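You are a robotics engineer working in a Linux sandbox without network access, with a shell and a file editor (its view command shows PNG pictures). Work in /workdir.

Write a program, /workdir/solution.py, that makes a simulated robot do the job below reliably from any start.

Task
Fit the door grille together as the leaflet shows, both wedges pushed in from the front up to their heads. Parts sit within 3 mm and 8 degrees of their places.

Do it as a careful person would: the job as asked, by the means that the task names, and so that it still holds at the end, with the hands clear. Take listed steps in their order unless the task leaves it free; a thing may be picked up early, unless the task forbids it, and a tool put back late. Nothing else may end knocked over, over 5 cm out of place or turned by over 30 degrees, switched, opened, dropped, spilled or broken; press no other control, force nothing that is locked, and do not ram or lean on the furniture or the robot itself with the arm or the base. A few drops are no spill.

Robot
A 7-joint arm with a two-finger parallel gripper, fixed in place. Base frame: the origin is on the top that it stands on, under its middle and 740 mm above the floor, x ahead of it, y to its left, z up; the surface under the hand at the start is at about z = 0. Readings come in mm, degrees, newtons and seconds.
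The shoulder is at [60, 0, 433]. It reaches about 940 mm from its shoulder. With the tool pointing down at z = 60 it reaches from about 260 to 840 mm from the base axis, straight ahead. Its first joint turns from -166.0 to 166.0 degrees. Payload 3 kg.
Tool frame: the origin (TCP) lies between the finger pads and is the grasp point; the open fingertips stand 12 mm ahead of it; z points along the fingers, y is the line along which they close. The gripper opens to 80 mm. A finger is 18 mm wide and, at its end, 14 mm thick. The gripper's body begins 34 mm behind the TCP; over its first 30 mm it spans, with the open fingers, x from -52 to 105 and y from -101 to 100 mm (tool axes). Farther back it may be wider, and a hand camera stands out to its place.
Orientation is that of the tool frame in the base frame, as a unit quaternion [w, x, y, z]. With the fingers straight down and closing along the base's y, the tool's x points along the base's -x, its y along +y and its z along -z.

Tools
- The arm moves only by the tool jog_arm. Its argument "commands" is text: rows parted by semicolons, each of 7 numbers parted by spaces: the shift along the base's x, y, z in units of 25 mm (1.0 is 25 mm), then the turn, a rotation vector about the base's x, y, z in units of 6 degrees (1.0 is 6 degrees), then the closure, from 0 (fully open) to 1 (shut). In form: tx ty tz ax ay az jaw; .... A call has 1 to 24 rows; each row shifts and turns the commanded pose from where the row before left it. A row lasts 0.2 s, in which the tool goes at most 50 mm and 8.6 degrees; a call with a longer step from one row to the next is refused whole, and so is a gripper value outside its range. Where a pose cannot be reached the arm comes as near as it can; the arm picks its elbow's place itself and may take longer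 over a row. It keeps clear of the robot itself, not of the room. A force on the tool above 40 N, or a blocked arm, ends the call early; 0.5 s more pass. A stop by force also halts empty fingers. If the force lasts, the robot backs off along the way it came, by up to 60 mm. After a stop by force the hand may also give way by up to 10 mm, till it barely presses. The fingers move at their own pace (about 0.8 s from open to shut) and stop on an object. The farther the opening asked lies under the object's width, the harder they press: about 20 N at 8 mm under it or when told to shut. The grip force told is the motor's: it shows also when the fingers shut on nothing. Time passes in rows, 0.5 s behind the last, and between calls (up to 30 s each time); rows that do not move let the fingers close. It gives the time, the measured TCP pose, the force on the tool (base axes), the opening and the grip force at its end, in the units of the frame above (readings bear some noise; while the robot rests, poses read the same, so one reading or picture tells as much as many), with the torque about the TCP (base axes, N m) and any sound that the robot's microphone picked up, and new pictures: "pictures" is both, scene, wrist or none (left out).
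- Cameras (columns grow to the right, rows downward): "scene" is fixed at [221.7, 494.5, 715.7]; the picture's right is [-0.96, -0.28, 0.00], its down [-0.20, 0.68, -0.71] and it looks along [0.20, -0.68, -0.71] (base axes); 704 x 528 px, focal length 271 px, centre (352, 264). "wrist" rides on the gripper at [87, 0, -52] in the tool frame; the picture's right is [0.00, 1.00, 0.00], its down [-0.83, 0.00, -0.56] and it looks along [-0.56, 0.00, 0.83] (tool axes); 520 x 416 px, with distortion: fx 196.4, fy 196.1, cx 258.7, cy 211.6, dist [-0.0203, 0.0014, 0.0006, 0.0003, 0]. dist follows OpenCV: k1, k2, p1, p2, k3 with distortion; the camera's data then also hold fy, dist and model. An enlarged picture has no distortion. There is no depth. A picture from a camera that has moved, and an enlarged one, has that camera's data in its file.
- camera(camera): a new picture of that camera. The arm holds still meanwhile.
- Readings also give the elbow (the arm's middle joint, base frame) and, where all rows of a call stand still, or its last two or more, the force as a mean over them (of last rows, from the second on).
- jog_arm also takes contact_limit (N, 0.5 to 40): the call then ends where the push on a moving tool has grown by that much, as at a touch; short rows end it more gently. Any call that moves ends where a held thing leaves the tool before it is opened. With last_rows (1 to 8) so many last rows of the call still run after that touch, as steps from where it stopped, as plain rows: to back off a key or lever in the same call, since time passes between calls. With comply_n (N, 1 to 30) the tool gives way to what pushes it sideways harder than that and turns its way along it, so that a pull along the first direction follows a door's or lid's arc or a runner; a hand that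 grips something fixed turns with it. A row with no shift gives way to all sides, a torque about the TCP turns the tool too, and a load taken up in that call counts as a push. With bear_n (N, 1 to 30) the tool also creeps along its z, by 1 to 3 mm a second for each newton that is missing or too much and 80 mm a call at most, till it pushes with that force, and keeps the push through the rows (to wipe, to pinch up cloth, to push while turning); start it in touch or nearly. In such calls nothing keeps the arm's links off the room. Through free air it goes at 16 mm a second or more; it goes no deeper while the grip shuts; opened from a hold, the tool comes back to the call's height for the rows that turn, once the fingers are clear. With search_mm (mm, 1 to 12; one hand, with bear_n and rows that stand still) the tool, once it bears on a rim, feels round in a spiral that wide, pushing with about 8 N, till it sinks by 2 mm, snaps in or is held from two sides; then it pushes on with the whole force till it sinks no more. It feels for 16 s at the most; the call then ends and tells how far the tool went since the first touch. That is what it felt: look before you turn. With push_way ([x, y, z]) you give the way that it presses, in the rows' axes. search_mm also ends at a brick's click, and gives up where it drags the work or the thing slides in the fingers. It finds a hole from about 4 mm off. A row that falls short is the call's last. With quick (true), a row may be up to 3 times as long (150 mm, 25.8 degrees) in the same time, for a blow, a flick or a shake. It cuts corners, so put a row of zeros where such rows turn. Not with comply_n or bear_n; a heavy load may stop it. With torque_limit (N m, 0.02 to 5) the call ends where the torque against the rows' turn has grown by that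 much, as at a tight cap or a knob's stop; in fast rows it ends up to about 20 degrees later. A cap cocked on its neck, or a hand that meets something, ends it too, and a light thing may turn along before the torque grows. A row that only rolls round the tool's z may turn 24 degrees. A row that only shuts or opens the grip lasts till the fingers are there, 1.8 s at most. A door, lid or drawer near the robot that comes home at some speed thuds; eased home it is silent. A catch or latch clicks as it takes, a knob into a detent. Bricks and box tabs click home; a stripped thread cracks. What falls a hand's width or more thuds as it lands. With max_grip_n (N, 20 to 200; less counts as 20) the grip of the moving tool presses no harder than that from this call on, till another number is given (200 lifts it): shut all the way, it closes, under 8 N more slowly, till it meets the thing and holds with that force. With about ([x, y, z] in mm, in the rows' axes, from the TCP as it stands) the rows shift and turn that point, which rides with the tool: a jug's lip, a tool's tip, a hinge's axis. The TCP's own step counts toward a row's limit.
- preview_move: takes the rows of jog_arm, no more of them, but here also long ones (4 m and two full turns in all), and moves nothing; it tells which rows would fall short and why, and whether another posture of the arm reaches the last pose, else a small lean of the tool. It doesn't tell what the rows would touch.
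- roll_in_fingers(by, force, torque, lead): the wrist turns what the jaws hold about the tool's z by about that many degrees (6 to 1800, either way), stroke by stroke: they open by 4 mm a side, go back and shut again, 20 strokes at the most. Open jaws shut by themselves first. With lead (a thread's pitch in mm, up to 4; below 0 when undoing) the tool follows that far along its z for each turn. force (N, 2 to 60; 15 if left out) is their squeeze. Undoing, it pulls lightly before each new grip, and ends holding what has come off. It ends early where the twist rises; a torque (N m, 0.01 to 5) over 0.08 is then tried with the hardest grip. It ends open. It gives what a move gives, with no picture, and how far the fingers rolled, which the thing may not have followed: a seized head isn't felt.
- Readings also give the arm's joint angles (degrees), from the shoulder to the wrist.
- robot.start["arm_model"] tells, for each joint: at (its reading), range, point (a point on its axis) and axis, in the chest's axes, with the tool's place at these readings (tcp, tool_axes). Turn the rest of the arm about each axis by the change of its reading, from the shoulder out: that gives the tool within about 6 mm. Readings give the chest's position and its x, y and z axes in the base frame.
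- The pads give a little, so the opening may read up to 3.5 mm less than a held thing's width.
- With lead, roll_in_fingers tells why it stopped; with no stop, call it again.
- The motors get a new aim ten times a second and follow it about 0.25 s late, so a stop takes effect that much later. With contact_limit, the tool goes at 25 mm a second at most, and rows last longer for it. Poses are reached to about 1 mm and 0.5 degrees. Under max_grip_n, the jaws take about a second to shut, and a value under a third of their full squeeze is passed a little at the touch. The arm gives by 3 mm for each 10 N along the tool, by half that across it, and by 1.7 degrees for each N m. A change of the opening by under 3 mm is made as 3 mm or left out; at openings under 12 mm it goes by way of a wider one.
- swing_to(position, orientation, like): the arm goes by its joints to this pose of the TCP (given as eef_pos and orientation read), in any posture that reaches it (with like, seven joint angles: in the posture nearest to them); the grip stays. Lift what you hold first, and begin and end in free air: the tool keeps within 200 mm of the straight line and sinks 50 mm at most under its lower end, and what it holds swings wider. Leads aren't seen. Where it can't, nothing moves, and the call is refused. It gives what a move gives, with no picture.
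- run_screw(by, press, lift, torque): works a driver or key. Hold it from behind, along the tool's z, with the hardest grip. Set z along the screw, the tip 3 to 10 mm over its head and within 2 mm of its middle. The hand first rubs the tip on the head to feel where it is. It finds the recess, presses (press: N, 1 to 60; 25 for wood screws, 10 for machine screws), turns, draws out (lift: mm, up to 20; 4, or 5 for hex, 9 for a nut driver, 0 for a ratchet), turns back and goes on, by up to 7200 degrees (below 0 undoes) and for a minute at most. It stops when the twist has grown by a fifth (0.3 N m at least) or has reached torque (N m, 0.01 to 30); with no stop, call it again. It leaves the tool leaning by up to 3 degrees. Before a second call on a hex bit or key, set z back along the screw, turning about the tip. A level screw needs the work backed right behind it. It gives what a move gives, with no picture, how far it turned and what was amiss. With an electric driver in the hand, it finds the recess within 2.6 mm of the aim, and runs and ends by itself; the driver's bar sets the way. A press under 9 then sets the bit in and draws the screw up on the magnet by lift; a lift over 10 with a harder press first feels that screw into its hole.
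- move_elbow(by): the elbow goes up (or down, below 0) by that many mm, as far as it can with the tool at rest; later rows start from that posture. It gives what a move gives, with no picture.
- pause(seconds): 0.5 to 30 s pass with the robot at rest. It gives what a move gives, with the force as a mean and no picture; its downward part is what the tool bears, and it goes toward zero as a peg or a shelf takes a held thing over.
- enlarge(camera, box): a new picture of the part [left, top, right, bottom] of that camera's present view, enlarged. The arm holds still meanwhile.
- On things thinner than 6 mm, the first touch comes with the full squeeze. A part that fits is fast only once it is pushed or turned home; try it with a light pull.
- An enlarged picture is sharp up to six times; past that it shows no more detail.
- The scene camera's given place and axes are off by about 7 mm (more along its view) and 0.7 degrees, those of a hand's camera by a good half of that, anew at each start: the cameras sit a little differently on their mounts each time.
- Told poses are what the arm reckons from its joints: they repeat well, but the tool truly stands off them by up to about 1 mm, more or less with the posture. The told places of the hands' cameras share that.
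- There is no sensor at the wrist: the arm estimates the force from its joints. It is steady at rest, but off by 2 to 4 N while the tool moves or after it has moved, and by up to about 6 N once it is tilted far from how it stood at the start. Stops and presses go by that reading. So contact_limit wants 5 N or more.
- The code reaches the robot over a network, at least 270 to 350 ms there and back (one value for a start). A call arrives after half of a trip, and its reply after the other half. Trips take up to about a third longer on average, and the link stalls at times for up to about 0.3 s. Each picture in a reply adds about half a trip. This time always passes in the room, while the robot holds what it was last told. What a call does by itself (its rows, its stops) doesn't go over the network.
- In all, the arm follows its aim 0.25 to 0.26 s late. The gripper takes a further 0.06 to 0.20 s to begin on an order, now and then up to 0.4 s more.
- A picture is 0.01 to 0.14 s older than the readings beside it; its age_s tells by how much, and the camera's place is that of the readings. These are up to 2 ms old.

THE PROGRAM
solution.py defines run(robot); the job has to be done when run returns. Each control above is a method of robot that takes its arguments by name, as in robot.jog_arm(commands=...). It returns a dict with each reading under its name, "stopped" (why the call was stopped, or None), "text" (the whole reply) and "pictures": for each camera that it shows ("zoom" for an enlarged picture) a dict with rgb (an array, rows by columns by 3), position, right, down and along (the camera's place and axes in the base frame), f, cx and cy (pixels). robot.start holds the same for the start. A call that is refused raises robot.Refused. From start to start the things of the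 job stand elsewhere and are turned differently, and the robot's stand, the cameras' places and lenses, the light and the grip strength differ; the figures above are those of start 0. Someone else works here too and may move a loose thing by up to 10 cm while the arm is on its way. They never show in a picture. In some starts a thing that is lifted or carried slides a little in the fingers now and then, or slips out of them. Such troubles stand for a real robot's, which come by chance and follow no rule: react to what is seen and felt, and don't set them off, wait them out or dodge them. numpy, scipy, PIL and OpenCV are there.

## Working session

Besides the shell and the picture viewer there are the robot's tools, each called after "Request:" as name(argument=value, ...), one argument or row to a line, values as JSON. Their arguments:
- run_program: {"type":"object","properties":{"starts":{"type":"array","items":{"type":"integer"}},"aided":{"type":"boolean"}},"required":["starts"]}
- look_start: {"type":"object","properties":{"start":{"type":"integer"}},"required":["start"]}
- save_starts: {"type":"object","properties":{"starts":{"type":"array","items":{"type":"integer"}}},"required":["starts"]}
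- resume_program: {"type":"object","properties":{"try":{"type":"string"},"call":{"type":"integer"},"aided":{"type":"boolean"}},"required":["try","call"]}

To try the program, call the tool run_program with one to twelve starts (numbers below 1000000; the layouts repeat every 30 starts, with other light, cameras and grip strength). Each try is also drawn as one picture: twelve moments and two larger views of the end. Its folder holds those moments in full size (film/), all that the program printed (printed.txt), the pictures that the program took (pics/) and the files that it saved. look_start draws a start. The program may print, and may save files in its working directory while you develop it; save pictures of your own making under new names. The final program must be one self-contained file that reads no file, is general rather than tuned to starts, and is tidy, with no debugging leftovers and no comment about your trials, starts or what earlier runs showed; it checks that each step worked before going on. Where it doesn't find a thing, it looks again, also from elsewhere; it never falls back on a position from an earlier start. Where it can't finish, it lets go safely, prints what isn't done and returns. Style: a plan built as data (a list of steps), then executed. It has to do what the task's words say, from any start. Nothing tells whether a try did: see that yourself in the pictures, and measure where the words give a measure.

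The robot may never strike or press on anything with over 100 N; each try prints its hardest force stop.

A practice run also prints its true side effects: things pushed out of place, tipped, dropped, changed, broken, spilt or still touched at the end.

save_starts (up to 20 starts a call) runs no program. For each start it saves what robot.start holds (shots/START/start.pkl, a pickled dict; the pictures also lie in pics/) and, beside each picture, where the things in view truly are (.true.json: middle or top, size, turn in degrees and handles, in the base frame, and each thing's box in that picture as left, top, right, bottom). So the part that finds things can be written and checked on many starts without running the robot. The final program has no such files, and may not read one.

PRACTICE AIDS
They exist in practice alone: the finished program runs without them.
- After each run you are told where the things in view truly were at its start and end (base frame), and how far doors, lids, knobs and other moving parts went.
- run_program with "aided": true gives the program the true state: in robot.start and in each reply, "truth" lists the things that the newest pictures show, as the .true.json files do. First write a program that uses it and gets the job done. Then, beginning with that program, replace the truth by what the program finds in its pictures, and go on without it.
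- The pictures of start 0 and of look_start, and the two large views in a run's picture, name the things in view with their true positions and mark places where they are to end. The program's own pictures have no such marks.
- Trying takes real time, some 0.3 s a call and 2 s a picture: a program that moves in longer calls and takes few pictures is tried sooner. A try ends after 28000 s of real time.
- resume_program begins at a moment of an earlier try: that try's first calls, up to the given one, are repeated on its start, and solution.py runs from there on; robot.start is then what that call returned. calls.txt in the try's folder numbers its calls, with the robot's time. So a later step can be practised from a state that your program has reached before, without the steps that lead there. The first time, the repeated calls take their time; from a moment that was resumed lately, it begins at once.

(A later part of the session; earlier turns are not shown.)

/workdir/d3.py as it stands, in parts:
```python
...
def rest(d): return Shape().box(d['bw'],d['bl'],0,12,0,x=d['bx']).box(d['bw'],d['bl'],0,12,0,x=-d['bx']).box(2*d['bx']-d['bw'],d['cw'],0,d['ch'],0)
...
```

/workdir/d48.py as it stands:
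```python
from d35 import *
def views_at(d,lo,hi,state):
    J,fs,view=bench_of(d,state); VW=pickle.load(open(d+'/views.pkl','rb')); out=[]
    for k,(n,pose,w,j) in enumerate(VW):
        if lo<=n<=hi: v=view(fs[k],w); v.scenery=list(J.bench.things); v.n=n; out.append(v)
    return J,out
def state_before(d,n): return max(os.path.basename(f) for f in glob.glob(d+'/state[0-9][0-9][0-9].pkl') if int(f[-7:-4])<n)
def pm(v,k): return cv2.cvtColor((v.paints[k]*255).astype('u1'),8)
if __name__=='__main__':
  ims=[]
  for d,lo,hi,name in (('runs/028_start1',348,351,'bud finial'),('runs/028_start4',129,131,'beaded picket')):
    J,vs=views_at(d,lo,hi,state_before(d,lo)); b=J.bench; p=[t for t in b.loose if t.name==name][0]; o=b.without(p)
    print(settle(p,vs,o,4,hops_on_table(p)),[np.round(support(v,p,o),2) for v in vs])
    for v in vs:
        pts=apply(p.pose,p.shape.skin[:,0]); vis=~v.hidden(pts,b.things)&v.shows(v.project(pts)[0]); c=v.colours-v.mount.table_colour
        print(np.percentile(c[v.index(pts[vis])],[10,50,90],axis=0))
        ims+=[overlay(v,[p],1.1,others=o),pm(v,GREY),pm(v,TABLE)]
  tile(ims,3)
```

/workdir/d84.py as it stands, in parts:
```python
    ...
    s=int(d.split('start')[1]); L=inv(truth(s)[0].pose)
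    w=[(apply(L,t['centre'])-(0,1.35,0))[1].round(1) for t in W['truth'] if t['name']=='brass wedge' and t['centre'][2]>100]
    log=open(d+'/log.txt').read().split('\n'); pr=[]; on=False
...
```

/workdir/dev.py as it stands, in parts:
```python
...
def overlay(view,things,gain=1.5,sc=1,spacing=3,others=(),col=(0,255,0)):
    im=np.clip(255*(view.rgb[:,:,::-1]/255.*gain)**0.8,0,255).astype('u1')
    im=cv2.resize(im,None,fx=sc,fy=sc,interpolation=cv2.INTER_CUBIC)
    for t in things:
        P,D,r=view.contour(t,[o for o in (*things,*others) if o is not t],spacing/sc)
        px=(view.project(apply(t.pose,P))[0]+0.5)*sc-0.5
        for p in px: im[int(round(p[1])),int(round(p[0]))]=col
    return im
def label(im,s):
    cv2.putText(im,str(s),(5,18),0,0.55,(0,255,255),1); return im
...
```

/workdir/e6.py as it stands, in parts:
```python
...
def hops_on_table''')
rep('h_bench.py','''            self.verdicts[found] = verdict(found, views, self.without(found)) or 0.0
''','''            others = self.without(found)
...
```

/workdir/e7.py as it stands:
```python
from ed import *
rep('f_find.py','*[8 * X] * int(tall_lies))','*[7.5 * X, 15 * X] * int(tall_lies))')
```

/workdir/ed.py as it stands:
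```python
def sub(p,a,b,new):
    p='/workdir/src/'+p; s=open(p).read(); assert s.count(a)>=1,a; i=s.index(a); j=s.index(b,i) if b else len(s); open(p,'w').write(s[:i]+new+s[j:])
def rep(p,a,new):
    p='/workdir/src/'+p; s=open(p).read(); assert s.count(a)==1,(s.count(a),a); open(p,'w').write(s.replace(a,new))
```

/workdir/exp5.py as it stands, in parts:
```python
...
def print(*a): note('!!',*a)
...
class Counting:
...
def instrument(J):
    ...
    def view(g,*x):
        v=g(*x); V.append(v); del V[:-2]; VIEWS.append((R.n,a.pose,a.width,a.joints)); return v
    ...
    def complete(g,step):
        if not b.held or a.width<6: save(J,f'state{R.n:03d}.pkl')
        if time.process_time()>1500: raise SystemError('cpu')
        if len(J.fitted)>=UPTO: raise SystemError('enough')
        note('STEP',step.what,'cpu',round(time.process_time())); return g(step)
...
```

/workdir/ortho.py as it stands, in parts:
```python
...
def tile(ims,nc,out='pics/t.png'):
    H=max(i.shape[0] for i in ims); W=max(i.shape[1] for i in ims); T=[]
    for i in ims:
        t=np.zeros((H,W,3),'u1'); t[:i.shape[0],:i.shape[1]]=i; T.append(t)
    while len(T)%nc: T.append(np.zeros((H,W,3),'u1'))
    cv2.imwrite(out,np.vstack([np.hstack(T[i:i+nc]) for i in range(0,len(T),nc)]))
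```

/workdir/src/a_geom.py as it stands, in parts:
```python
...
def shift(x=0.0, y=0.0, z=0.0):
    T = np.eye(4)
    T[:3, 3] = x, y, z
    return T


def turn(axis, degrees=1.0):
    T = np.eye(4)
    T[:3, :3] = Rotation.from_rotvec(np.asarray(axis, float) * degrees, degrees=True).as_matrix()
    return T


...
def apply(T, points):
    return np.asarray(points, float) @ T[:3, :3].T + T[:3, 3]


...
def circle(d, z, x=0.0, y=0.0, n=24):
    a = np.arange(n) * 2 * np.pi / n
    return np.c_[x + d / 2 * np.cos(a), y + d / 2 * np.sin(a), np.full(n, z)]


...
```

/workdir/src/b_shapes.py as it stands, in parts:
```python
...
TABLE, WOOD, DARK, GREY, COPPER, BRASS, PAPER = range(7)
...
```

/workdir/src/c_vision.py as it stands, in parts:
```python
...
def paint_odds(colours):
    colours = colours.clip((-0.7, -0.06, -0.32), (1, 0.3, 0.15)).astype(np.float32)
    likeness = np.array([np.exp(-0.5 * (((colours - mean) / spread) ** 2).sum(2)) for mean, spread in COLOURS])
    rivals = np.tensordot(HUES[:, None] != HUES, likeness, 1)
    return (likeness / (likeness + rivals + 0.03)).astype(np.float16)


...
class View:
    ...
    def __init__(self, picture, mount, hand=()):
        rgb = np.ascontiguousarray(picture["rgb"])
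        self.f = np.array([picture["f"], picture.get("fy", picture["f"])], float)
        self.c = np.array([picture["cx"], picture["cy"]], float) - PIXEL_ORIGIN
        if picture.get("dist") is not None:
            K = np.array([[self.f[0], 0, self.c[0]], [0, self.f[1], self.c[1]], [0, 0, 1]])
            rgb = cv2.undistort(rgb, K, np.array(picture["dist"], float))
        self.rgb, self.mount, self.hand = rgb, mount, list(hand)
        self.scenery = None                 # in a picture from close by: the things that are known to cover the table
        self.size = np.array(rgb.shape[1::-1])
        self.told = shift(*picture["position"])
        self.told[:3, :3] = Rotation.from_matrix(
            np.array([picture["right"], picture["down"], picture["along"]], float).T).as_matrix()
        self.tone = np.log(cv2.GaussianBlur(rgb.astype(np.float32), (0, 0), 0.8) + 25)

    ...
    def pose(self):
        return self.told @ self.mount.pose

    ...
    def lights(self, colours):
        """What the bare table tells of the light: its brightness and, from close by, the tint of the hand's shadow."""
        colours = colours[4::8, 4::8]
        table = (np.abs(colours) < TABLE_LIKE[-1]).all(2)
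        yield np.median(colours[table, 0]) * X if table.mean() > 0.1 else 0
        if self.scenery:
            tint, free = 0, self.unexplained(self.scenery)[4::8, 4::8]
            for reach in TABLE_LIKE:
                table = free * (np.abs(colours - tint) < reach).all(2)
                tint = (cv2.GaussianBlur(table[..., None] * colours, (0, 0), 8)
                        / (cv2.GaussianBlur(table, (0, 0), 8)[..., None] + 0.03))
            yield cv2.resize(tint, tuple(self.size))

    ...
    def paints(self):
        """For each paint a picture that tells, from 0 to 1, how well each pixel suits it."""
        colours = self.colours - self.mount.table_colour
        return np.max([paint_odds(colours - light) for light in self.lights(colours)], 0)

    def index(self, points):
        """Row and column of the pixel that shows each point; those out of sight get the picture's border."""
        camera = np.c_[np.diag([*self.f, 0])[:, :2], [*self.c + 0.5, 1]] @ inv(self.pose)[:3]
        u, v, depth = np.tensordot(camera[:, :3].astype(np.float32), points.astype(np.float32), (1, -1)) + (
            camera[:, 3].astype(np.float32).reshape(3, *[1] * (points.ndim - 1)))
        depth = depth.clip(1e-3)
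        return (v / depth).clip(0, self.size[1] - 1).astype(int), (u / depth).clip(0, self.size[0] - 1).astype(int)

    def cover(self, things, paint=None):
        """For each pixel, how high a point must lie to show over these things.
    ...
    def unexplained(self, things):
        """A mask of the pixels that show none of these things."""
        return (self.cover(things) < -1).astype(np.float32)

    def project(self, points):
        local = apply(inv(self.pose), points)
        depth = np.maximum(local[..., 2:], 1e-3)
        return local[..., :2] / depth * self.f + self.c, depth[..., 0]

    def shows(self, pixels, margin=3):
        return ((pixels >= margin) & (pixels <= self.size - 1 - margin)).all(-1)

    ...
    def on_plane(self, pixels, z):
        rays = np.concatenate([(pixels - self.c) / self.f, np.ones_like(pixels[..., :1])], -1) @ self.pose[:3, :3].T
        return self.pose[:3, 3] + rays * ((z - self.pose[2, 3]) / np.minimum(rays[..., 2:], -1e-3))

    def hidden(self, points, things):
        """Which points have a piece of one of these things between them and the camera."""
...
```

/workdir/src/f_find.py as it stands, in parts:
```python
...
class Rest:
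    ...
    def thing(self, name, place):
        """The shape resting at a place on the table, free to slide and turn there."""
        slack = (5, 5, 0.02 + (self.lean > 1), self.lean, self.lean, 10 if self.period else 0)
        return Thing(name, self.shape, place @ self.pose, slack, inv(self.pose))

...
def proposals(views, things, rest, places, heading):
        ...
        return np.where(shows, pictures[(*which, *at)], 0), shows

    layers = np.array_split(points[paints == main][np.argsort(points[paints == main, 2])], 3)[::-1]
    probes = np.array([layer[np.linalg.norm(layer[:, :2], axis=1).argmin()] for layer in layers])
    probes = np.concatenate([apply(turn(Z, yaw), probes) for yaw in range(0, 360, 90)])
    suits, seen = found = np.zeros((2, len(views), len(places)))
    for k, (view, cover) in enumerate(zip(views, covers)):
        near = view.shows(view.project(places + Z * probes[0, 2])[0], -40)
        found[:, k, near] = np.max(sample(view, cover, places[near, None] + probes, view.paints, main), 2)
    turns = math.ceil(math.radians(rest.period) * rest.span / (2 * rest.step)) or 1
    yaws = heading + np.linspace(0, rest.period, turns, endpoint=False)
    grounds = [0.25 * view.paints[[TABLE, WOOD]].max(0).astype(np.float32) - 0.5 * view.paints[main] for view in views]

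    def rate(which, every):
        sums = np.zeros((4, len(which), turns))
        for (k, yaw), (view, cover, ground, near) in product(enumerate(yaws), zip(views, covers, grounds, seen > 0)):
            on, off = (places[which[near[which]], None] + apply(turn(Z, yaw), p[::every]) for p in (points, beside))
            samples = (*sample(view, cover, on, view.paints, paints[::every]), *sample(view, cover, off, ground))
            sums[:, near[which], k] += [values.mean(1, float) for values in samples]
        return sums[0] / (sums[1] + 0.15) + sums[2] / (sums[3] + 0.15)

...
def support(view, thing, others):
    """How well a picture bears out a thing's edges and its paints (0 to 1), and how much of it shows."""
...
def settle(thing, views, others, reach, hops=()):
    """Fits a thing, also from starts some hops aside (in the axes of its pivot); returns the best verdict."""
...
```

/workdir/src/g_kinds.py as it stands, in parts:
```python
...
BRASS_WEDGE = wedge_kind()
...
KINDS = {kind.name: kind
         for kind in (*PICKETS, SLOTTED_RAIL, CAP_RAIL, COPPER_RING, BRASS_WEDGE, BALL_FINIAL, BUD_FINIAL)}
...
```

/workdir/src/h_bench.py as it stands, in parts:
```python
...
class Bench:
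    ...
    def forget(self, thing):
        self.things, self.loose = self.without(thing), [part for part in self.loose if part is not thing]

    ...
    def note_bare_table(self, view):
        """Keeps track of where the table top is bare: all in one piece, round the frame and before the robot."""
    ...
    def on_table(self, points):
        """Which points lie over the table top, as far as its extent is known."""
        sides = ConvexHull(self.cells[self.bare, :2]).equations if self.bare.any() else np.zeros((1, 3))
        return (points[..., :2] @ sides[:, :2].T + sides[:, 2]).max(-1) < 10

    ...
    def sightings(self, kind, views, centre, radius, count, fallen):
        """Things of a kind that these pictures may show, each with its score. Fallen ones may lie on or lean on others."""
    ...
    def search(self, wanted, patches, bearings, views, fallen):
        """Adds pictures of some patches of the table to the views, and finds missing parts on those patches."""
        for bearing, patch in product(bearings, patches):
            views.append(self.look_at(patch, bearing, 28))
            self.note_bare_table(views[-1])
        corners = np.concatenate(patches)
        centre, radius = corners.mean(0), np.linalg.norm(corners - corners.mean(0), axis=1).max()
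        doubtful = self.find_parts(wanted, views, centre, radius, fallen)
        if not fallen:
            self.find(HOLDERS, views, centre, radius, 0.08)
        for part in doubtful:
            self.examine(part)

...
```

```bash
cd /workdir && cat src/b_shapes.py | sed -n 60,110p; ls runs/040_start44 | head -30; ls shots | head -50
```

```text
    hollow = np.linalg.norm(shape.skin[:, 0, ::2] - (0, 25.8), axis=1) < 15
    shape.skin, shape.paint = shape.skin[~hollow], shape.paint[~hollow]
    for face in (-1, 1):
        shape.outline(circle(28.6, face * 4.1), face * Z, upright)
    return shape.box(18, 9.5, 7, 10, COPPER).loft([rect(8, 4, 0), rect(10, 6, 1.5), rect(10, 6, 7)], COPPER)


def wedge_shape():
    tongue = [rect(width, top - bottom, y, 0, -(top + bottom) / 2)
              for width, bottom, top, y in ((4.9, 0, 11.8, -5.3), (4.9, 0, 8, 20), (2, 1, 6, 25))]
    return Shape().box(12, 19.7, 0, 19, BRASS, y=-15.15).loft(tongue, BRASS, at=turn(X, -90))


def ball_shape():
    ball = [(21.6 * math.cos(a), 31.5 + 10.8 * math.sin(a)) for a in np.radians([*range(-60, 90, 15), 87])]
    return Shape().turned([(19, 0), (19, 18), (14.5, 18), *ball], BRASS)


def pads_shape():
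    """The edges of the open finger tips that show best from the wrist, in the tool frame."""
    shape = Shape()
    for side in (-1, 1):
        shape.box(10, 6, -3, 7, DARK, y=side * 45, edged=False)
        for edge in (((8.75, 43, 9.67), (8.75, 51, 9.67)), ((8.75, 49.43, 8), (8.75, 49.43, -4)),
                     ((-8.75, 42, -5.5), (-8.75, 47, -5.5))):
            shape.outline(np.multiply(edge, (1, side, 1)), X)
    return shape


FRAME = frame_shape()
PADS = pads_shape()
RACK = Shape().box(149.5, 36, 0, 30, WOOD).box(190, 22, 0, 3, DARK)
TRAY = Shape().box(120, 90, 0, 14, WOOD).box(160, 22, 0, 3, DARK)
REST = Shape().box(158, 15.5, 0, 6, WOOD).box(12, 105, 0, 12, WOOD, x=-85).box(12, 105, 0, 12, WOOD, x=85)
LEAFLET = Shape().loft([rect(420, 3, 0, y=-95), rect(420, 3, 265, y=53.5)], PAPER)
TWISTED = twisted_shape()
BEADED = picket_shape(GREY).turned([(15.9, 22), (15.9, 25.5), (11.9, 31), (11.9, 52.5), (20.9, 58.4), (20.9, 63.6),
                                    (11.9, 70.8), (11.9, 93.3), (15.9, 97.6), (15.9, 101.6)], GREY)
SLOTTED = rail_shape(24, 15.5, (-1.5, -0.5, 0.5, 1.5), GREY)
CAP = rail_shape(28, 9.3, (), DARK)
RING = ring_shape()
WEDGE = wedge_shape()
BALL = ball_shape()
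BUD = Shape().turned([(19, 0), (19, 18), (15.3, 18), (10.5, 23.6), (15.7, 25.7), (19, 27), (17.8, 33), (10.2, 40.8),
                      (4, 44)], GREY)
STAND = (Shape().box(347, 347, 72, 100, DARK, x=-21.5, y=38.5).turned([(230, 0), (230, 72)], DARK)
         .turned([(190, 100), (190, 150), (130, 240), (130, 500)], PAPER, at=shift(45)))
BODY = Shape().turned([(190, 150), (190, 620)], PAPER, at=shift(45))     # the robot keeps its swings well off itself
calls.txt
film
film.png
log.txt
o039_000.jpg
o039_001.jpg
o045_002.jpg
o045_003.jpg
o052_004.jpg
o052_005.jpg
o123_006.jpg
o123_007.jpg
o130_008.jpg
o130_009.jpg
o140_010.jpg
o140_011.jpg
o145_012.jpg
o145_013.jpg
o214_014.jpg
o214_015.jpg
o225_016.jpg
o225_017.jpg
o229_018.jpg
o229_019.jpg
o235_020.jpg
o235_021.jpg
o303_022.jpg
o303_023.jpg
o315_024.jpg
o315_025.jpg
0
1
10
11
12
13
14
15
16
17
18
19
2
3
4
5
6
7
8
9
```

```bash
cd /workdir && export OMP_NUM_THREADS=1 OPENBLAS_NUM_THREADS=1 && cat > d85.py <<'EOF'
from d48 import *
d='runs/040_start44'
J,vs=views_at(d,0,80,'state052.pkl'); b=J.bench
P=np.array([[167,146,10.]])
ims=[]
for v in vs:
    px=v.project(P)[0]
    if v.shows(px)[0] and v.n in (12,28,30,58,56,20):
        im=overlay(v,[b.things[0]],1.2); cv2.circle(im,tuple(int(x) for x in px[0]),22,(0,0,255),1); ims.append(label(im,v.n))
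tile(ims,3)
EOF
python d85.py
```

```text
(no output)
```

View /workdir/pics/t.png

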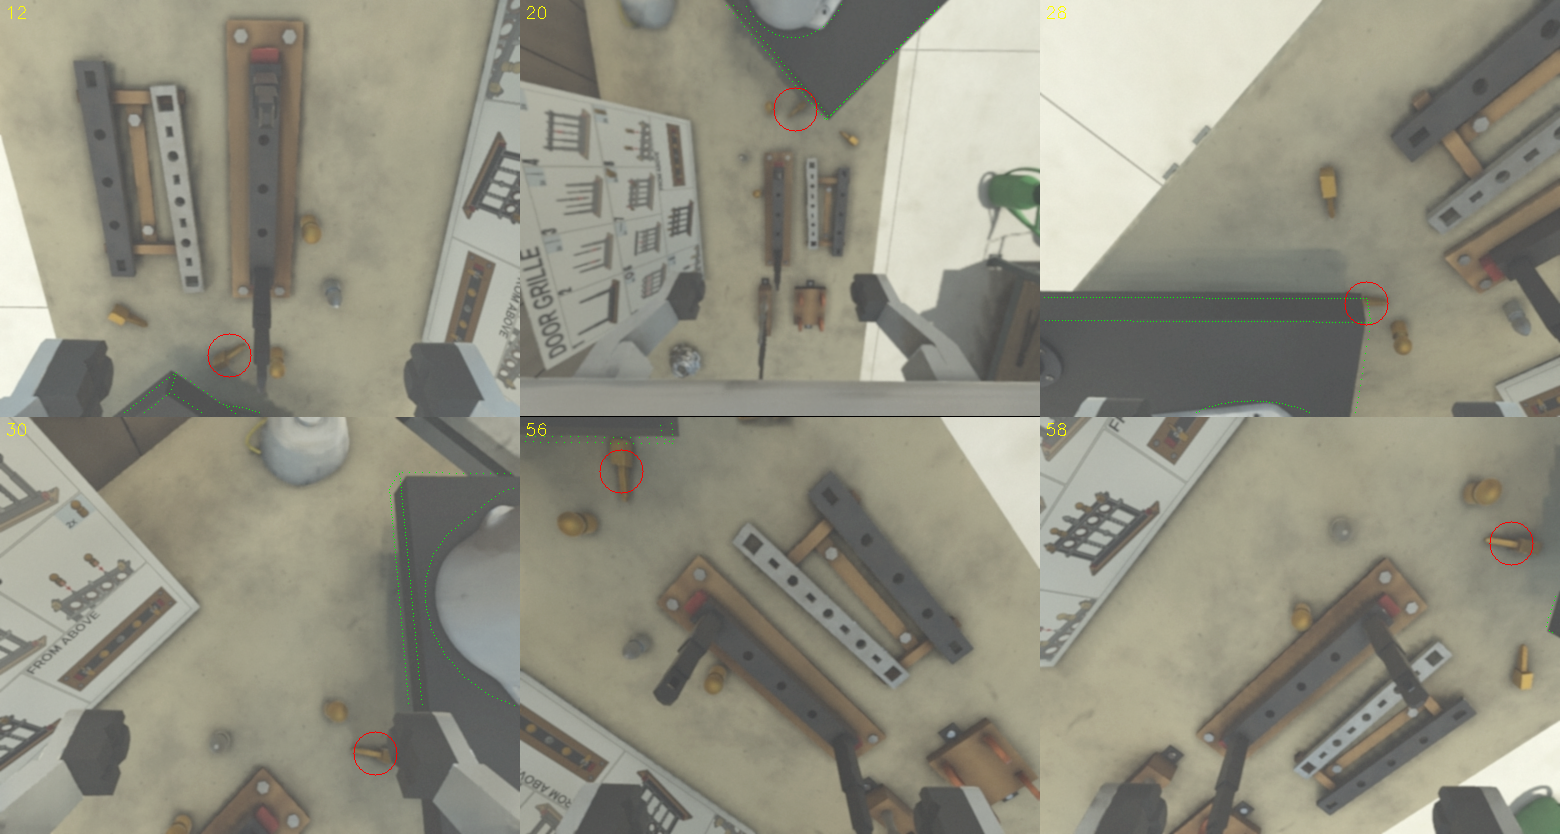

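```bash
cd /workdir && export OMP_NUM_THREADS=1 OPENBLAS_NUM_THREADS=1 && cat > d85.py <<'EOF'
from d48 import *
d='runs/040_start44'
J,vs=views_at(d,0,123,'state052.pkl'); b=J.bench
T=[t for t in J.truth if t['name']=='brass wedge']; print(T)
t=T[1]; rest=BRASS_WEDGE.rests[0]
w=rest.thing('brass wedge',shift(*t['centre'][:2])@turn(Z,t['yaw']))
ims=[]
for v in vs:
    v.scenery=None
    s=support(v,w,b.things)
    if s[2]>0.1:
        pts=apply(w.pose,w.shape.skin[:,0]); vis=~v.hidden(pts,[*b.things,w])&v.shows(v.project(pts)[0]); c=v.colours-v.mount.table_colour
        w2=replace(w); sc=settle(w2,[v],b.things,3)
        print(v.n,np.round(s,2),round(sc,2),np.percentile(c[v.index(pts[vis])],[10,50,90],axis=0).T.round(2).tolist())
        u,vv=v.project(w.middle)[0].astype(int); cr=lambda im:cv2.resize(cv2.copyMakeBorder(im,60,60,60,60,0)[vv:vv+120,u:u+120],(260,260))
        ims+=[label(cr(overlay(v,[],1.2)),v.n),cr(pm(v,BRASS))]
tile(ims[:24],6)
EOF
python d85.py
```

```text
[{'name': 'brass wedge', 'centre': [119.0, 278.0, 10.0], 'size': [12.0, 50.0, 19.0], 'yaw': -171.0, 'tilt': 0, 'foot_top_z': [0.0, 19.0]}, {'name': 'brass wedge', 'centre': [167.0, 146.0, 10.0], 'size': [12.0, 50.0, 19.0], 'yaw': -98.0, 'tilt': 0, 'foot_top_z': [0.0, 19.0]}]
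12 [0.46 0.1  1.  ] 0.04 [[-0.47, -0.38, -0.26], [0.03, 0.07, 0.1], [-0.09, -0.05, 0.02]]
20 [0.3  0.05 1.  ] 0.01 [[-0.44, -0.4, -0.32], [0.02, 0.05, 0.07], [-0.06, -0.03, 0.01]]
22 [0.39 0.17 1.  ] 0.07 [[-0.51, -0.45, -0.27], [0.01, 0.05, 0.11], [-0.14, -0.02, 0.02]]
28 [0.57 0.06 0.57] 0.04 [[-0.57, -0.45, -0.32], [-0.04, 0.03, 0.09], [-0.09, 0.0, 0.15]]
30 [0.58 0.37 1.  ] 0.21 [[-0.43, -0.33, -0.2], [0.03, 0.08, 0.1], [-0.15, -0.06, 0.0]]
56 [0.46 0.42 0.96] 0.19 [[-0.52, -0.46, -0.38], [0.05, 0.09, 0.11], [-0.17, -0.1, -0.01]]
58 [0.67 0.32 1.  ] 0.22 [[-0.46, -0.34, -0.17], [0.03, 0.08, 0.12], [-0.17, -0.04, 0.04]]
60 [0.52 0.06 1.  ] 0.03 [[-0.45, -0.36, -0.31], [0.03, 0.06, 0.09], [-0.08, -0.03, 0.02]]
66 [0.48 0.07 0.57] 0.04 [[-0.51, -0.39, -0.25], [-0.04, 0.04, 0.09], [-0.1, -0.0, 0.16]]
68 [0.56 0.68 1.  ] 0.46 [[-0.35, -0.27, -0.1], [0.04, 0.07, 0.14], [-0.23, -0.08, -0.01]]
71 [0.62 0.06 0.95] 0.04 [[-0.52, -0.44, -0.36], [0.03, 0.07, 0.1], [-0.07, -0.04, 0.01]]
79 [0.31 0.14 0.35] 0.0 [[-0.53, -0.5, -0.41], [0.04, 0.07, 0.1], [-0.11, -0.06, -0.0]]
85 [0.44 0.52 1.  ] 0.25 [[-0.48, -0.38, -0.16], [0.04, 0.09, 0.14], [-0.23, -0.09, 0.03]]
100 [0.56 0.62 1.  ] 0.36 [[-0.54, -0.41, -0.19], [0.03, 0.09, 0.14], [-0.25, -0.09, 0.03]]
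105 [0.59 0.31 1.  ] 0.18 [[-0.49, -0.41, -0.22], [0.02, 0.08, 0.14], [-0.18, -0.06, 0.03]]
123 [0.62 0.68 0.32] 0.0 [[-0.51, -0.27, -0.19], [-0.01, 0.05, 0.12], [-0.22, -0.01, 0.05]]
```

View /workdir/pics/t.png

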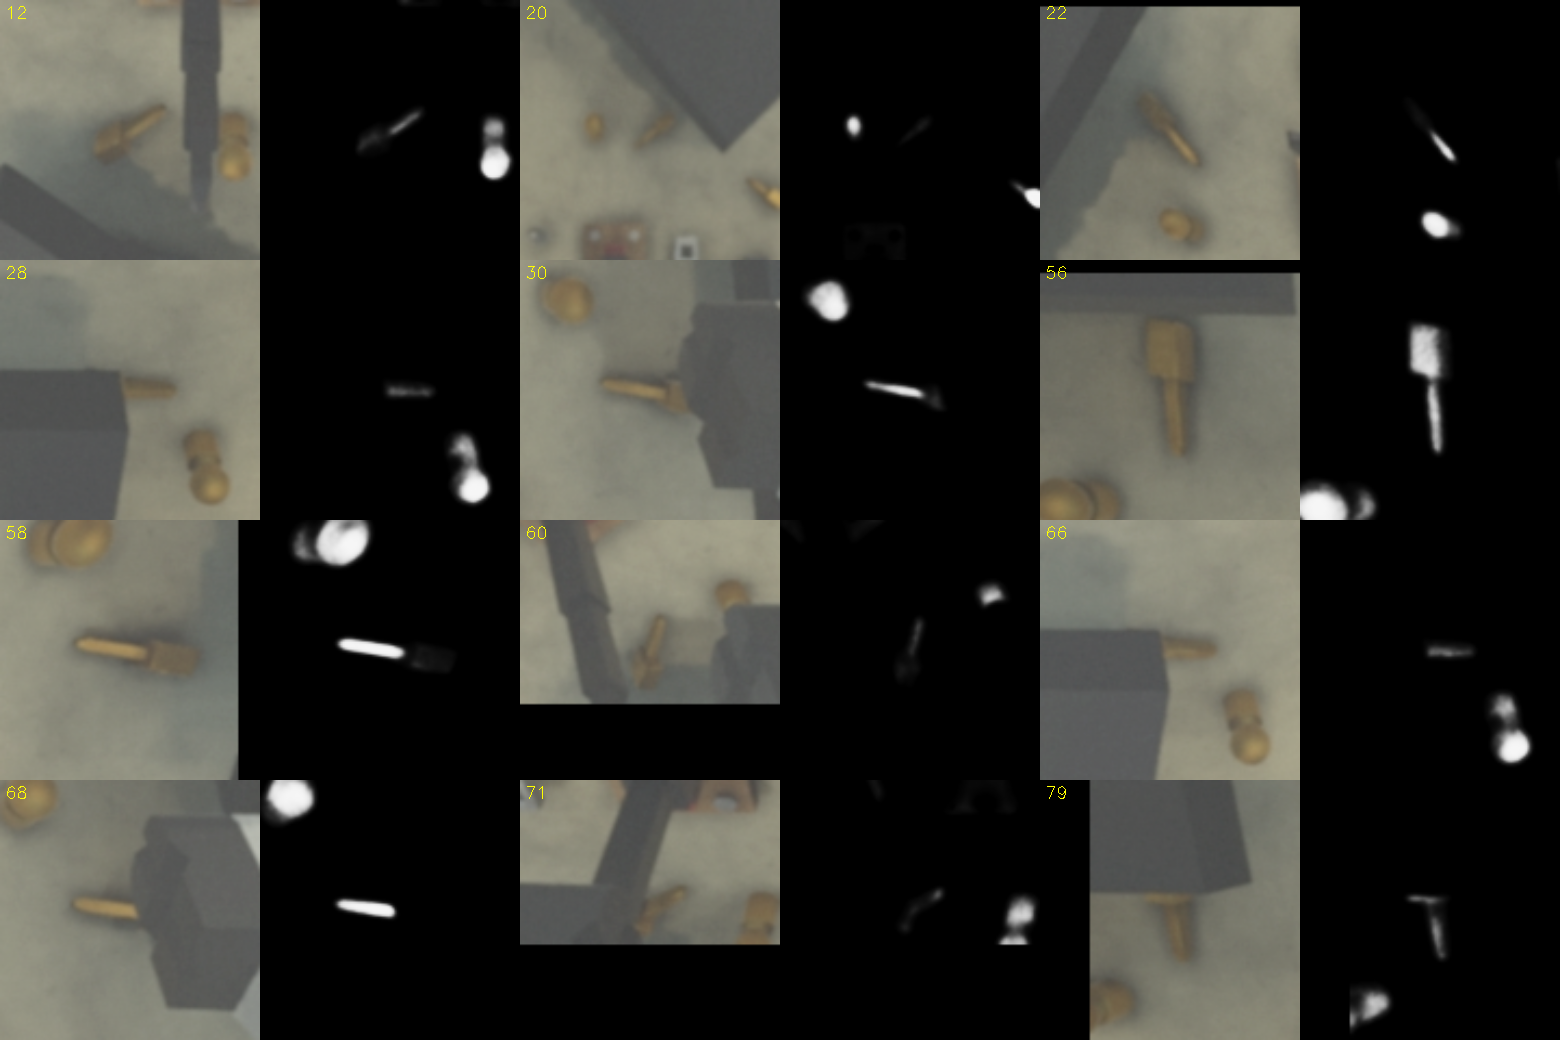

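```bash
cd /workdir && export OMP_NUM_THREADS=1 OPENBLAS_NUM_THREADS=1 && cat > d86.py <<'EOF'
from d48 import *
for d in sorted(glob.glob('runs/040_*')+glob.glob('runs/038_*')):
    st=sorted(glob.glob(d+'/state[0-9]*.pkl'))[0]; n=int(st[-7:-4])
    J,vs=views_at(d,0,n,os.path.basename(st)); b=J.bench
    C=[]
    P=b.cells[b.on_table(b.cells)&(np.linalg.norm(b.cells,axis=2)<330)]
    for v in vs:
        ok=v.shows(v.project(P)[0]); p=P[ok]; 
        if not len(p): continue
        p=p[v.unexplained(b.things)[v.index(p)]>0]
        c=(v.colours-v.mount.table_colour); c=c-next(v.lights(c)); C.append(c[v.index(p)])
    C=np.concatenate(C); C=C[(abs(C[:,1])<0.05)&(C[:,2]>-0.03)]
    out=[]
    for lo,hi in ((-0.1,0.1),(-0.2,-0.1),(-0.3,-0.2),(-0.4,-0.3),(-0.5,-0.4)):
        k=(C[:,0]>lo)&(C[:,0]<hi); out.append(f'{k.sum()} {np.median(C[k],0).round(3).tolist() if k.any() else ""}')
    print(d[5:],*out)
EOF
python d86.py 2>&1 | sed 's/0\.\([0-9][0-9][0-9]\)[0-9]*/.\1/g'; sed -n 1,20p src/b_shapes.py
```

```text
038_start32 3966 [-.012, -.011, .006] 373 [-.131, -.017, .021] 100 [-.244, -.036, .048] 19 [-.333, -.021, .042] 2 [-.416, -.014, .027]
038_start34 4356 [-.009, -.008, .007] 368 [-.133, -.014, 0.02] 108 [-.245, -.014, .028] 32 [-.336, -.021, .039] 9 [-0.43, -0.01, .045]
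038_start36 3362 [-.009, -0.01, .004] 1130 [-.139, -.012, .008] 271 [-.232, -.019, .022] 56 [-.333, -.002, .021] 27 [-.443, 0.0, .023]
038_start37 3858 [-.014, -.006, .001] 1151 [-0.14, -.012, .009] 317 [-.239, -.022, .029] 111 [-.333, -0.03, .044] 26 [-.445, -.027, .055]
038_start41 4380 [-.005, -.005, -.004] 589 [-.133, -0.01, .007] 161 [-.233, -.012, .012] 45 [-.326, -.007, 0.02] 17 [-.439, -.008, .033]
038_start43 3624 [-.013, -.006, .003] 932 [-.133, -.006, .006] 211 [-.235, -.021, .037] 60 [-.336, -.032, .047] 18 [-.425, -.006, .043]
040_start35 4017 [-.009, -.006, .001] 498 [-.136, -.012, 0.01] 180 [-.238, -.016, 0.02] 32 [-.328, -.015, 0.03] 20 [-.447, -.014, .047]
040_start38 3122 [.003, -.011, .003] 670 [-.137, -.018, .018] 209 [-.233, -.023, .024] 62 [-.338, -.028, .043] 21 [-0.44, -.013, .046]
040_start42 3869 [-.008, -0.01, .003] 691 [-.134, -.009, .006] 210 [-.239, -.005, .009] 95 [-.335, -.001, .014] 25 [-.449, .016, .008]
040_start44 3690 [-.012, -.008, -.004] 755 [-.139, -.015, 0.02] 290 [-.236, -.016, 0.03] 118 [-.339, -.024, .052] 37 [-0.45, -0.03, .073]
040_start45 4540 [-.011, -.006, -.001] 965 [-.133, -.008, .008] 205 [-.233, -.023, .029] 40 [-0.34, -.011, .023] 13 [-.431, -.002, .026]
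040_start46 4190 [-.003, -.008, -.004] 547 [-.133, -.013, .006] 141 [-.237, -0.02, .018] 54 [-0.34, -.026, .041] 28 [-0.45, -.031, 0.06]


# ---------------------------------------------------------------------------
# The kit. Each shape stands on its origin; the grille's front is the frame's -y
# ---------------------------------------------------------------------------

TABLE, WOOD, DARK, GREY, COPPER, BRASS, PAPER = range(7)
POST, PITCH = 102, 50                       # from the grille's middle to a post, and from picket to picket
BAR, LEDGE, SHOULDER, POST_TOP = 34, 113.4, 161.2, 194    # heights on the frame
RAIL = 8                                    # thickness of a rail


def frame_shape():
    shape = Shape().box(305.6, 70, -0.8, 9.6, WOOD).box(235.7, 27.9, 9.6, BAR, DARK)
    for side in (-1, 1):
        x = side * POST
        shape.box(11.9, 23.8, 9.6, 25.8, COPPER, x=side * 123.9)
        shape.loft([rect(sx, sy, z, x) for sx, sy, z in (
            (17.1, 17.1, BAR), (17.1, 17.1, LEDGE), (13.5, 13.5, LEDGE), (13.5, 13.5, SHOULDER),
            (13.6, 7.9, SHOULDER), (13.6, 7.9, 187), (5, 3, POST_TOP))], DARK)
```

```bash
cd /workdir && export OMP_NUM_THREADS=1 OPENBLAS_NUM_THREADS=1 && sed -i 's/time.process_time()>1500/time.process_time()>900/' exp5.py && python - <<'EOF'
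from ed import *
rep('c_vision.py','''        """For each paint a picture that tells, from 0 to 1, how well each pixel suits it."""
        colours = self.colours - self.mount.table_colour
        return np.max([paint_odds(colours - light) for light in self.lights(colours)], 0)
''','''        """For each paint a picture that tells, from 0 to 1, how well each pixel suits it.

        Brass in the shade looks like wood, and so that counts as brass where no wood is known to be."""
        colours = self.colours - self.mount.table_colour
        paints = np.max([paint_odds(colours - light) for light in self.lights(colours)], 0)
        if self.scenery:
            paints[BRASS] = (paints[BRASS] + paints[WOOD] * (self.cover(self.scenery, WOOD) < 1e3)).clip(0, 1)
        return paints
''')
EOF
cat > d87.py <<'EOF'
from d48 import *
def shaded(v,centre,k=1.0):
    u,w=np.meshgrid(np.arange(v.size[0]),np.arange(v.size[1])); P=v.on_plane(np.dstack([u,w]).astype(float),10)
    m=np.clip((75-np.abs(P-centre)[...,:2].max(2))/8,0,1)[...,None]*k
    rgb=((v.rgb+10.)*np.exp(m*np.array([-0.363,-0.338,-0.288]))-10).clip(0,255).astype('u1')
    n=copy(v); n.__dict__.pop('paints',None); n.rgb=rgb; n.tone=np.log(cv2.GaussianBlur(rgb.astype(np.float32),(0,0),0.8)+25); return n
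if __name__=='__main__':
  runs=sorted(glob.glob('runs/040_*')+glob.glob('runs/038_*'))[int(sys.argv[1])::2]
  for d in runs:
    st=sorted(glob.glob(d+'/state[0-9]*.pkl'))[0]; n=int(st[-7:-4])
    J,vs=views_at(d,0,n,os.path.basename(st)); b=J.bench
    vs=[v for v in vs if v.n>22 and v.f[0]<480 and v.pose[2,3]>300]
    out=[]
    for name in ('bud finial','ball finial','brass wedge'):
        p=[t for t in b.loose if t.name==name][0]; things,loose=list(b.things),list(b.loose); b.forget(p)
        res=[]
        for sc in (False,True):
            V=[shaded(v,p.middle+(30,20,0)) for v in vs]
            for v in V: v.scenery=list(b.things) if sc else None
            t0=time.process_time()
            S=sorted(b.sightings(KINDS[name],V,p.middle+(40,-30,0),233,1,True),key=lambda s:-s[0])
            good=[s for s,t in S if np.linalg.norm(t.middle-p.middle)<8]; bad=[s for s,t in S if np.linalg.norm(t.middle-p.middle)>=8]
            res.append('%.2f/%.2f(%.0fs)'%(max(good,default=0),max(bad,default=0),time.process_time()-t0))
        b.things,b.loose=things,loose; out.append(name[:4]+' '+' '.join(res))
    print(d[5:],len(vs),*out,flush=True)
EOF
(python d87.py 0 > a.txt 2>&1 & python d87.py 1 > b.txt 2>&1; wait); cat a.txt b.txt
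```

```text
038_start32 2 bud  0.00/0.16(1s) 0.00/0.18(1s) ball 0.00/0.00(0s) 0.00/0.00(1s) bras 0.00/0.00(1s) 0.00/0.00(1s)
038_start36 5 bud  0.36/0.24(2s) 0.33/0.24(2s) ball 0.00/0.00(1s) 0.00/0.00(3s) bras 0.30/0.00(3s) 0.51/0.00(4s)
038_start41 6 bud  0.28/0.15(2s) 0.31/0.16(3s) ball 0.31/0.14(1s) 0.47/0.20(2s) bras 0.00/0.00(2s) 0.00/0.00(2s)
040_start35 5 bud  0.00/0.27(2s) 0.00/0.26(3s) ball 0.00/0.00(1s) 0.00/0.00(2s) bras 0.00/0.00(1s) 0.00/0.00(2s)
040_start42 5 bud  0.00/0.32(4s) 0.00/0.34(4s) ball 0.26/0.11(1s) 0.52/0.26(2s) bras 0.00/0.15(2s) 0.00/0.22(3s)
040_start45 2 bud  0.00/0.26(1s) 0.00/0.37(2s) ball 0.22/0.07(3s) 0.44/0.22(3s) bras 0.23/0.00(2s) 0.49/0.00(2s)
038_start34 5 bud  0.00/0.19(3s) 0.00/0.20(3s) ball 0.00/0.00(1s) 0.00/0.00(2s) bras 0.00/0.00(2s) 0.00/0.11(4s)
038_start37 5 bud  0.00/0.23(4s) 0.00/0.24(4s) ball 0.19/0.16(2s) 0.37/0.36(2s) bras 0.38/0.23(3s) 0.68/0.46(4s)
038_start43 5 bud  0.00/0.21(2s) 0.00/0.16(3s) ball 0.23/0.16(3s) 0.45/0.25(3s) bras 0.35/0.37(3s) 0.71/0.57(4s)
040_start38 4 bud  0.00/0.32(5s) 0.00/0.32(6s) ball 0.00/0.00(1s) 0.00/0.00(1s) bras 0.00/0.00(1s) 0.00/0.00(1s)
040_start44 5 bud  0.00/0.20(3s) 0.00/0.22(4s) ball 0.00/0.17(3s) 0.00/0.50(4s) bras 0.17/0.16(5s) 0.62/0.41(5s)
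040_start46 5 bud  0.00/0.28(5s) 0.00/0.29(5s) ball 0.00/0.00(1s) 0.00/0.00(1s) bras 0.00/0.07(2s) 0.00/0.12(3s)
```

```bash
cd /workdir && export OMP_NUM_THREADS=1 OPENBLAS_NUM_THREADS=1 && python - <<'EOF'
s=open('d87.py').read()
s=s.replace("vs=[v for v in vs if v.n>22 and v.f[0]<480 and v.pose[2,3]>300]","VS=[v for v in vs if v.f[0]<700 and v.pose[2,3]>250]")
s=s.replace("        res=[]\n        for sc in (False,True):\n            V=[shaded(v,p.middle+(30,20,0)) for v in vs]","        res=[]; vs=sorted([v for v in VS if support(v,p,b.things)[2]>0.7],key=lambda v:abs(v.f[0]/np.linalg.norm(v.pose[:3,3]-p.middle)-0.95))[:3]; res.append(len(vs).__str__())\n        for k,sc in ((0,False),(1,False),(1,True)):\n            V=[shaded(v,p.middle+(30,20,0),k) for v in vs]")
s=s.replace("'%.2f/%.2f(%.0fs)'%(max(good,default=0),max(bad,default=0),time.process_time()-t0)","'%02.0f/%02.0f'%(100*max(good,default=0),100*max(bad,default=0))").replace("len(vs),*out","*out")
open('d87.py','w').write(s)
EOF
(python d87.py 0 > a.txt 2>&1 & python d87.py 1 > b.txt 2>&1; wait); cat a.txt b.txt
```

```text
038_start32 bud  3 52/19 00/21 00/22 ball 3 46/09 31/08 59/14 bras 3 53/00 40/00 61/00
038_start36 bud  3 31/18 32/18 31/19 ball 3 51/11 34/10 59/12 bras 3 34/33 24/28 39/35
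038_start41 bud  3 36/26 00/33 00/27 ball 3 40/17 27/13 49/18 bras 3 33/00 28/00 44/00
040_start35 bud  3 39/27 00/27 00/26 ball 3 46/10 29/07 54/12 bras 3 44/00 30/00 54/00
040_start42 bud  3 32/27 00/27 00/28 ball 3 43/15 29/09 54/14 bras 3 54/27 42/21 62/00
040_start45 bud  3 30/24 00/15 00/15 ball 3 35/13 20/07 49/15 bras 3 34/00 22/00 42/00
038_start34 bud  3 44/27 00/27 00/28 ball 3 36/18 23/11 50/25 bras 3 46/00 32/00 51/00
038_start37 bud  3 35/23 00/23 00/24 ball 3 44/14 27/06 53/15 bras 3 42/21 26/16 53/00
038_start43 bud  3 41/30 00/18 00/17 ball 3 34/17 23/11 42/16 bras 3 45/35 31/00 52/42
040_start38 bud  3 34/24 00/25 00/25 ball 3 34/16 19/06 51/21 bras 3 45/24 27/16 56/27
040_start44 bud  3 25/13 00/24 00/13 ball 3 26/19 00/22 48/52 bras 3 31/22 21/22 56/43
040_start46 bud  3 30/32 31/32 35/32 ball 3 32/20 18/07 40/25 bras 3 40/00 20/00 45/00
```

```bash
cd /workdir && export OMP_NUM_THREADS=1 OPENBLAS_NUM_THREADS=1 && cat > d88.py <<'EOF'
from d87 import *
ims=[]
for d in ('runs/038_start32','runs/040_start35','runs/040_start44','runs/040_start38'):
    st=sorted(glob.glob(d+'/state[0-9]*.pkl'))[0]; n=int(st[-7:-4])
    J,vs=views_at(d,0,n,os.path.basename(st)); b=J.bench
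    p=[t for t in b.loose if t.name=='bud finial'][0]; b.forget(p)
    VS=[v for v in vs if v.f[0]<700 and v.pose[2,3]>250]
    v=sorted([v for v in VS if support(v,p,b.things)[2]>0.7],key=lambda v:abs(v.f[0]/np.linalg.norm(v.pose[:3,3]-p.middle)-0.95))[0]
    v=shaded(v,p.middle+(30,20,0)); v.scenery=list(b.things)
    c=v.colours-v.mount.table_colour; L=list(v.lights(c)); O=[paint_odds(c-l) for l in L]
    u,vv=v.project(p.middle)[0].astype(int); cr=lambda im:cv2.resize(cv2.copyMakeBorder(im,120,120,120,120,0)[vv:vv+240,u:u+240],(300,300))
    g=lambda a:cv2.cvtColor((a.astype('f4')*255).clip(0,255).astype('u1'),8)
    ims+=[cr(overlay(v,[],1.2)),cr(g(O[0][GREY])),cr(g(O[1][GREY])),cr(g(O[1][DARK])),cr(g(0.5+L[1][...,0]))]
    pts=apply(p.pose,p.shape.skin[:,0]); vis=~v.hidden(pts,[*b.things,p]); print(np.percentile(c[v.index(pts[vis])],[10,50,90],axis=0).T.round(2).tolist(), L[1][vv,u],settle(replace(p),[v],b.things,2))
tile(ims,5)
EOF
python d88.py
```

```text
[[-0.65, -0.57, -0.45], [-0.09, -0.07, -0.05], [0.1, 0.13, 0.19]] [-0.17 -0.03  0.04] 0.5154993264702025
[[-0.59, -0.5, -0.36], [-0.09, -0.06, -0.04], [0.07, 0.13, 0.17]] [-0.1  -0.03  0.04] 0.4330670587932956
[[-0.68, -0.63, -0.55], [-0.06, -0.05, -0.03], [0.08, 0.1, 0.13]] [-0.26 -0.02  0.02] 0.3575610948655027
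[[-0.81, -0.55, -0.44], [-0.08, -0.05, -0.02], [0.09, 0.13, 0.17]] [-0.06 -0.01  0.02] 0.4064596299706159
```

View /workdir/pics/t.png

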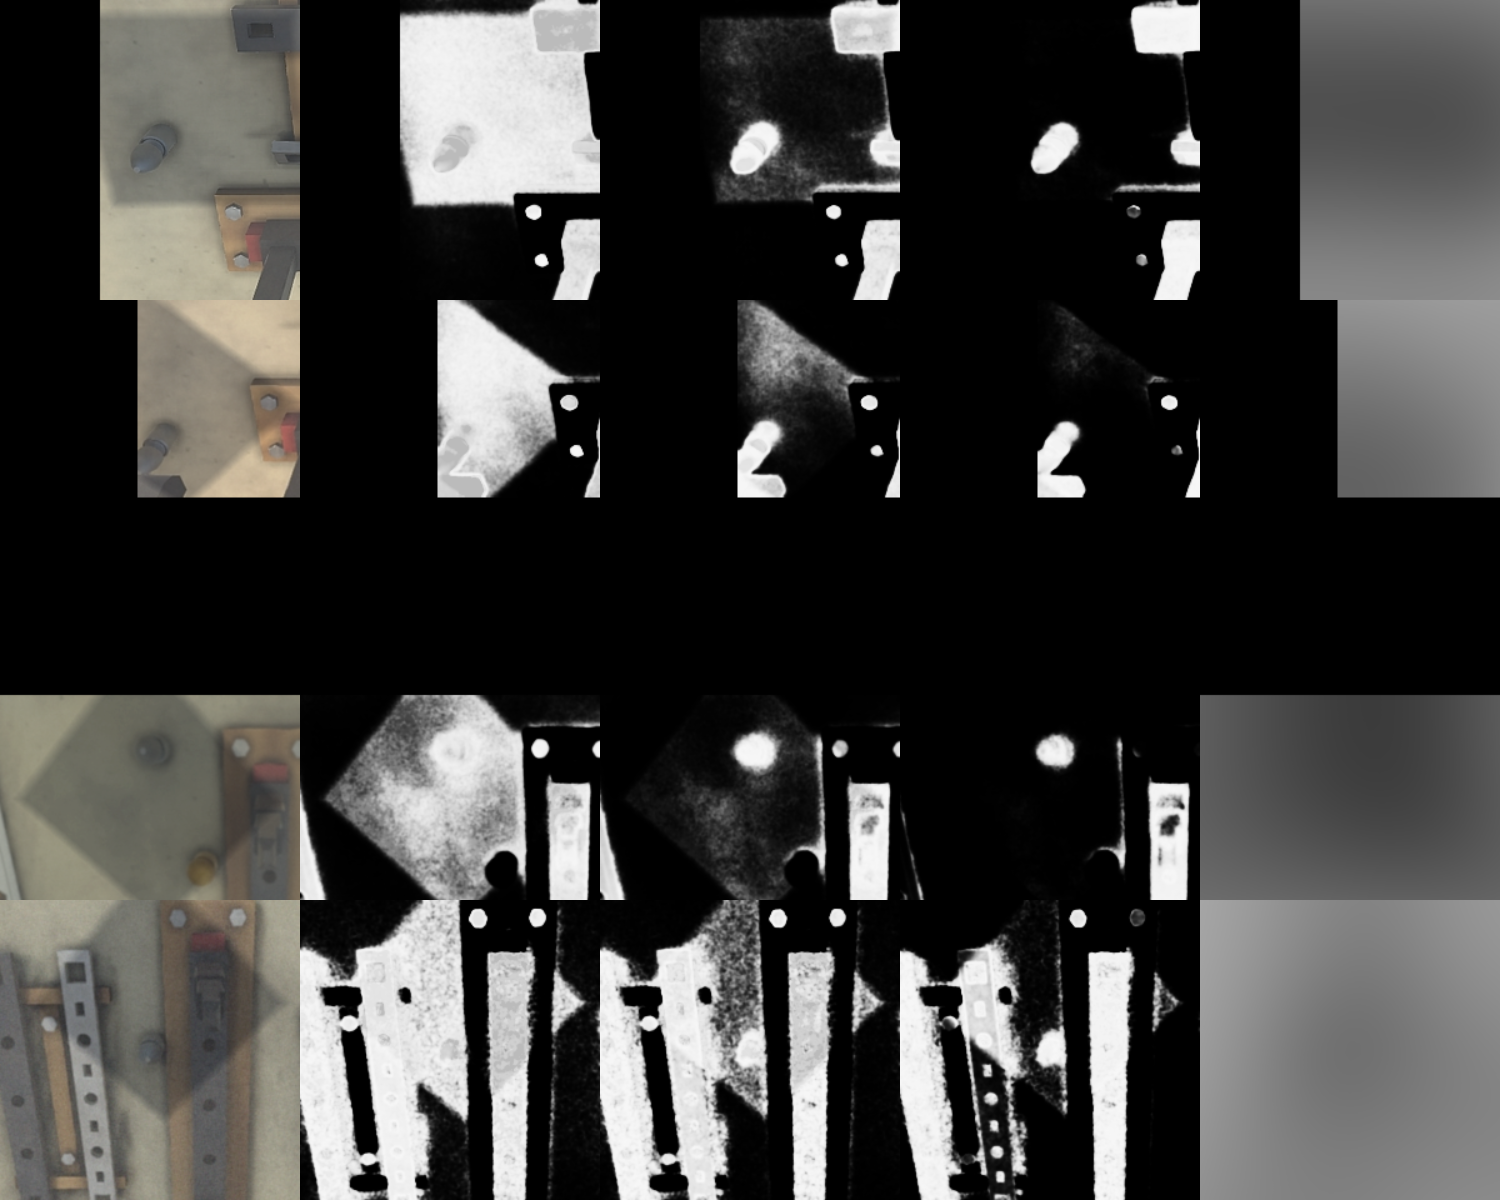

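```bash
cd /workdir && export OMP_NUM_THREADS=1 OPENBLAS_NUM_THREADS=1 && python - <<'EOF'
from ed import *
rep('c_vision.py','''        return paints

''','''        return paints

    @cached_property
    def signs(self):
        """The paints, played down where a pixel may as well show the table in the shade."""
        return np.minimum(self.paints, 1.3 - self.paints[TABLE])

''')
rep('c_vision.py','''# in a picture from close by: the things that are known to cover the table''','''# the things that cover the table, where these are known''')
rep('c_vision.py','''its brightness and, from close by, the tint of the hand's shadow."""''','''its brightness and, with known scenery, the tint of shadows."""''')
rep('f_find.py','probes, view.paints, main), 2)','probes, view.signs, main), 2)')
rep('f_find.py','- 0.5 * view.paints[main] for','- 0.5 * view.signs[main] for')
rep('f_find.py','on, view.paints, paints[::every])','on, view.signs, paints[::every])')
rep('h_bench.py','''            self.note_bare_table(views[-1])
''','''            views[-1].scenery = list(self.things) if fallen else None
            self.note_bare_table(views[-1])
''')
EOF
sed -i "s/n.__dict__.pop('paints',None);/n.__dict__.pop('paints',None); n.__dict__.pop('signs',None);/; s/((0,False),(1,False),(1,True))/((0,False),(0,True),(1,True))/" d87.py
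(python d87.py 0 > a.txt 2>&1 & python d87.py 1 > b.txt 2>&1; wait); cat a.txt b.txt
```

```text
038_start32 bud  3 52/19 53/20 47/21 ball 3 46/09 62/16 59/14 bras 3 53/00 66/00 61/00
038_start36 bud  3 31/18 33/17 32/20 ball 3 51/11 66/14 59/12 bras 3 34/33 43/00 39/35
038_start41 bud  3 36/26 41/28 00/27 ball 3 40/17 58/23 49/18 bras 3 33/00 51/00 44/00
040_start35 bud  3 39/27 41/23 39/23 ball 3 46/10 69/14 54/12 bras 3 44/00 61/00 54/00
040_start42 bud  3 32/27 33/28 00/28 ball 3 43/15 59/17 54/14 bras 3 54/27 63/29 62/00
040_start45 bud  3 30/24 30/25 30/16 ball 3 35/13 54/18 49/15 bras 3 34/00 48/00 42/00
038_start34 bud  3 44/27 45/23 00/28 ball 3 36/18 52/25 50/25 bras 3 46/00 54/00 51/00
038_start37 bud  3 35/23 36/23 34/24 ball 3 44/14 64/18 53/15 bras 3 42/21 57/29 53/00
038_start43 bud  3 41/30 42/30 00/18 ball 3 34/17 47/23 42/16 bras 3 45/35 60/44 52/42
040_start38 bud  3 34/24 35/24 00/25 ball 3 34/16 52/23 51/21 bras 3 45/24 63/00 56/27
040_start44 bud  3 25/13 26/24 25/24 ball 3 26/19 58/52 48/52 bras 3 31/22 59/45 56/43
040_start46 bud  3 30/32 34/32 35/32 ball 3 32/20 48/29 40/25 bras 3 40/00 61/00 45/00
```

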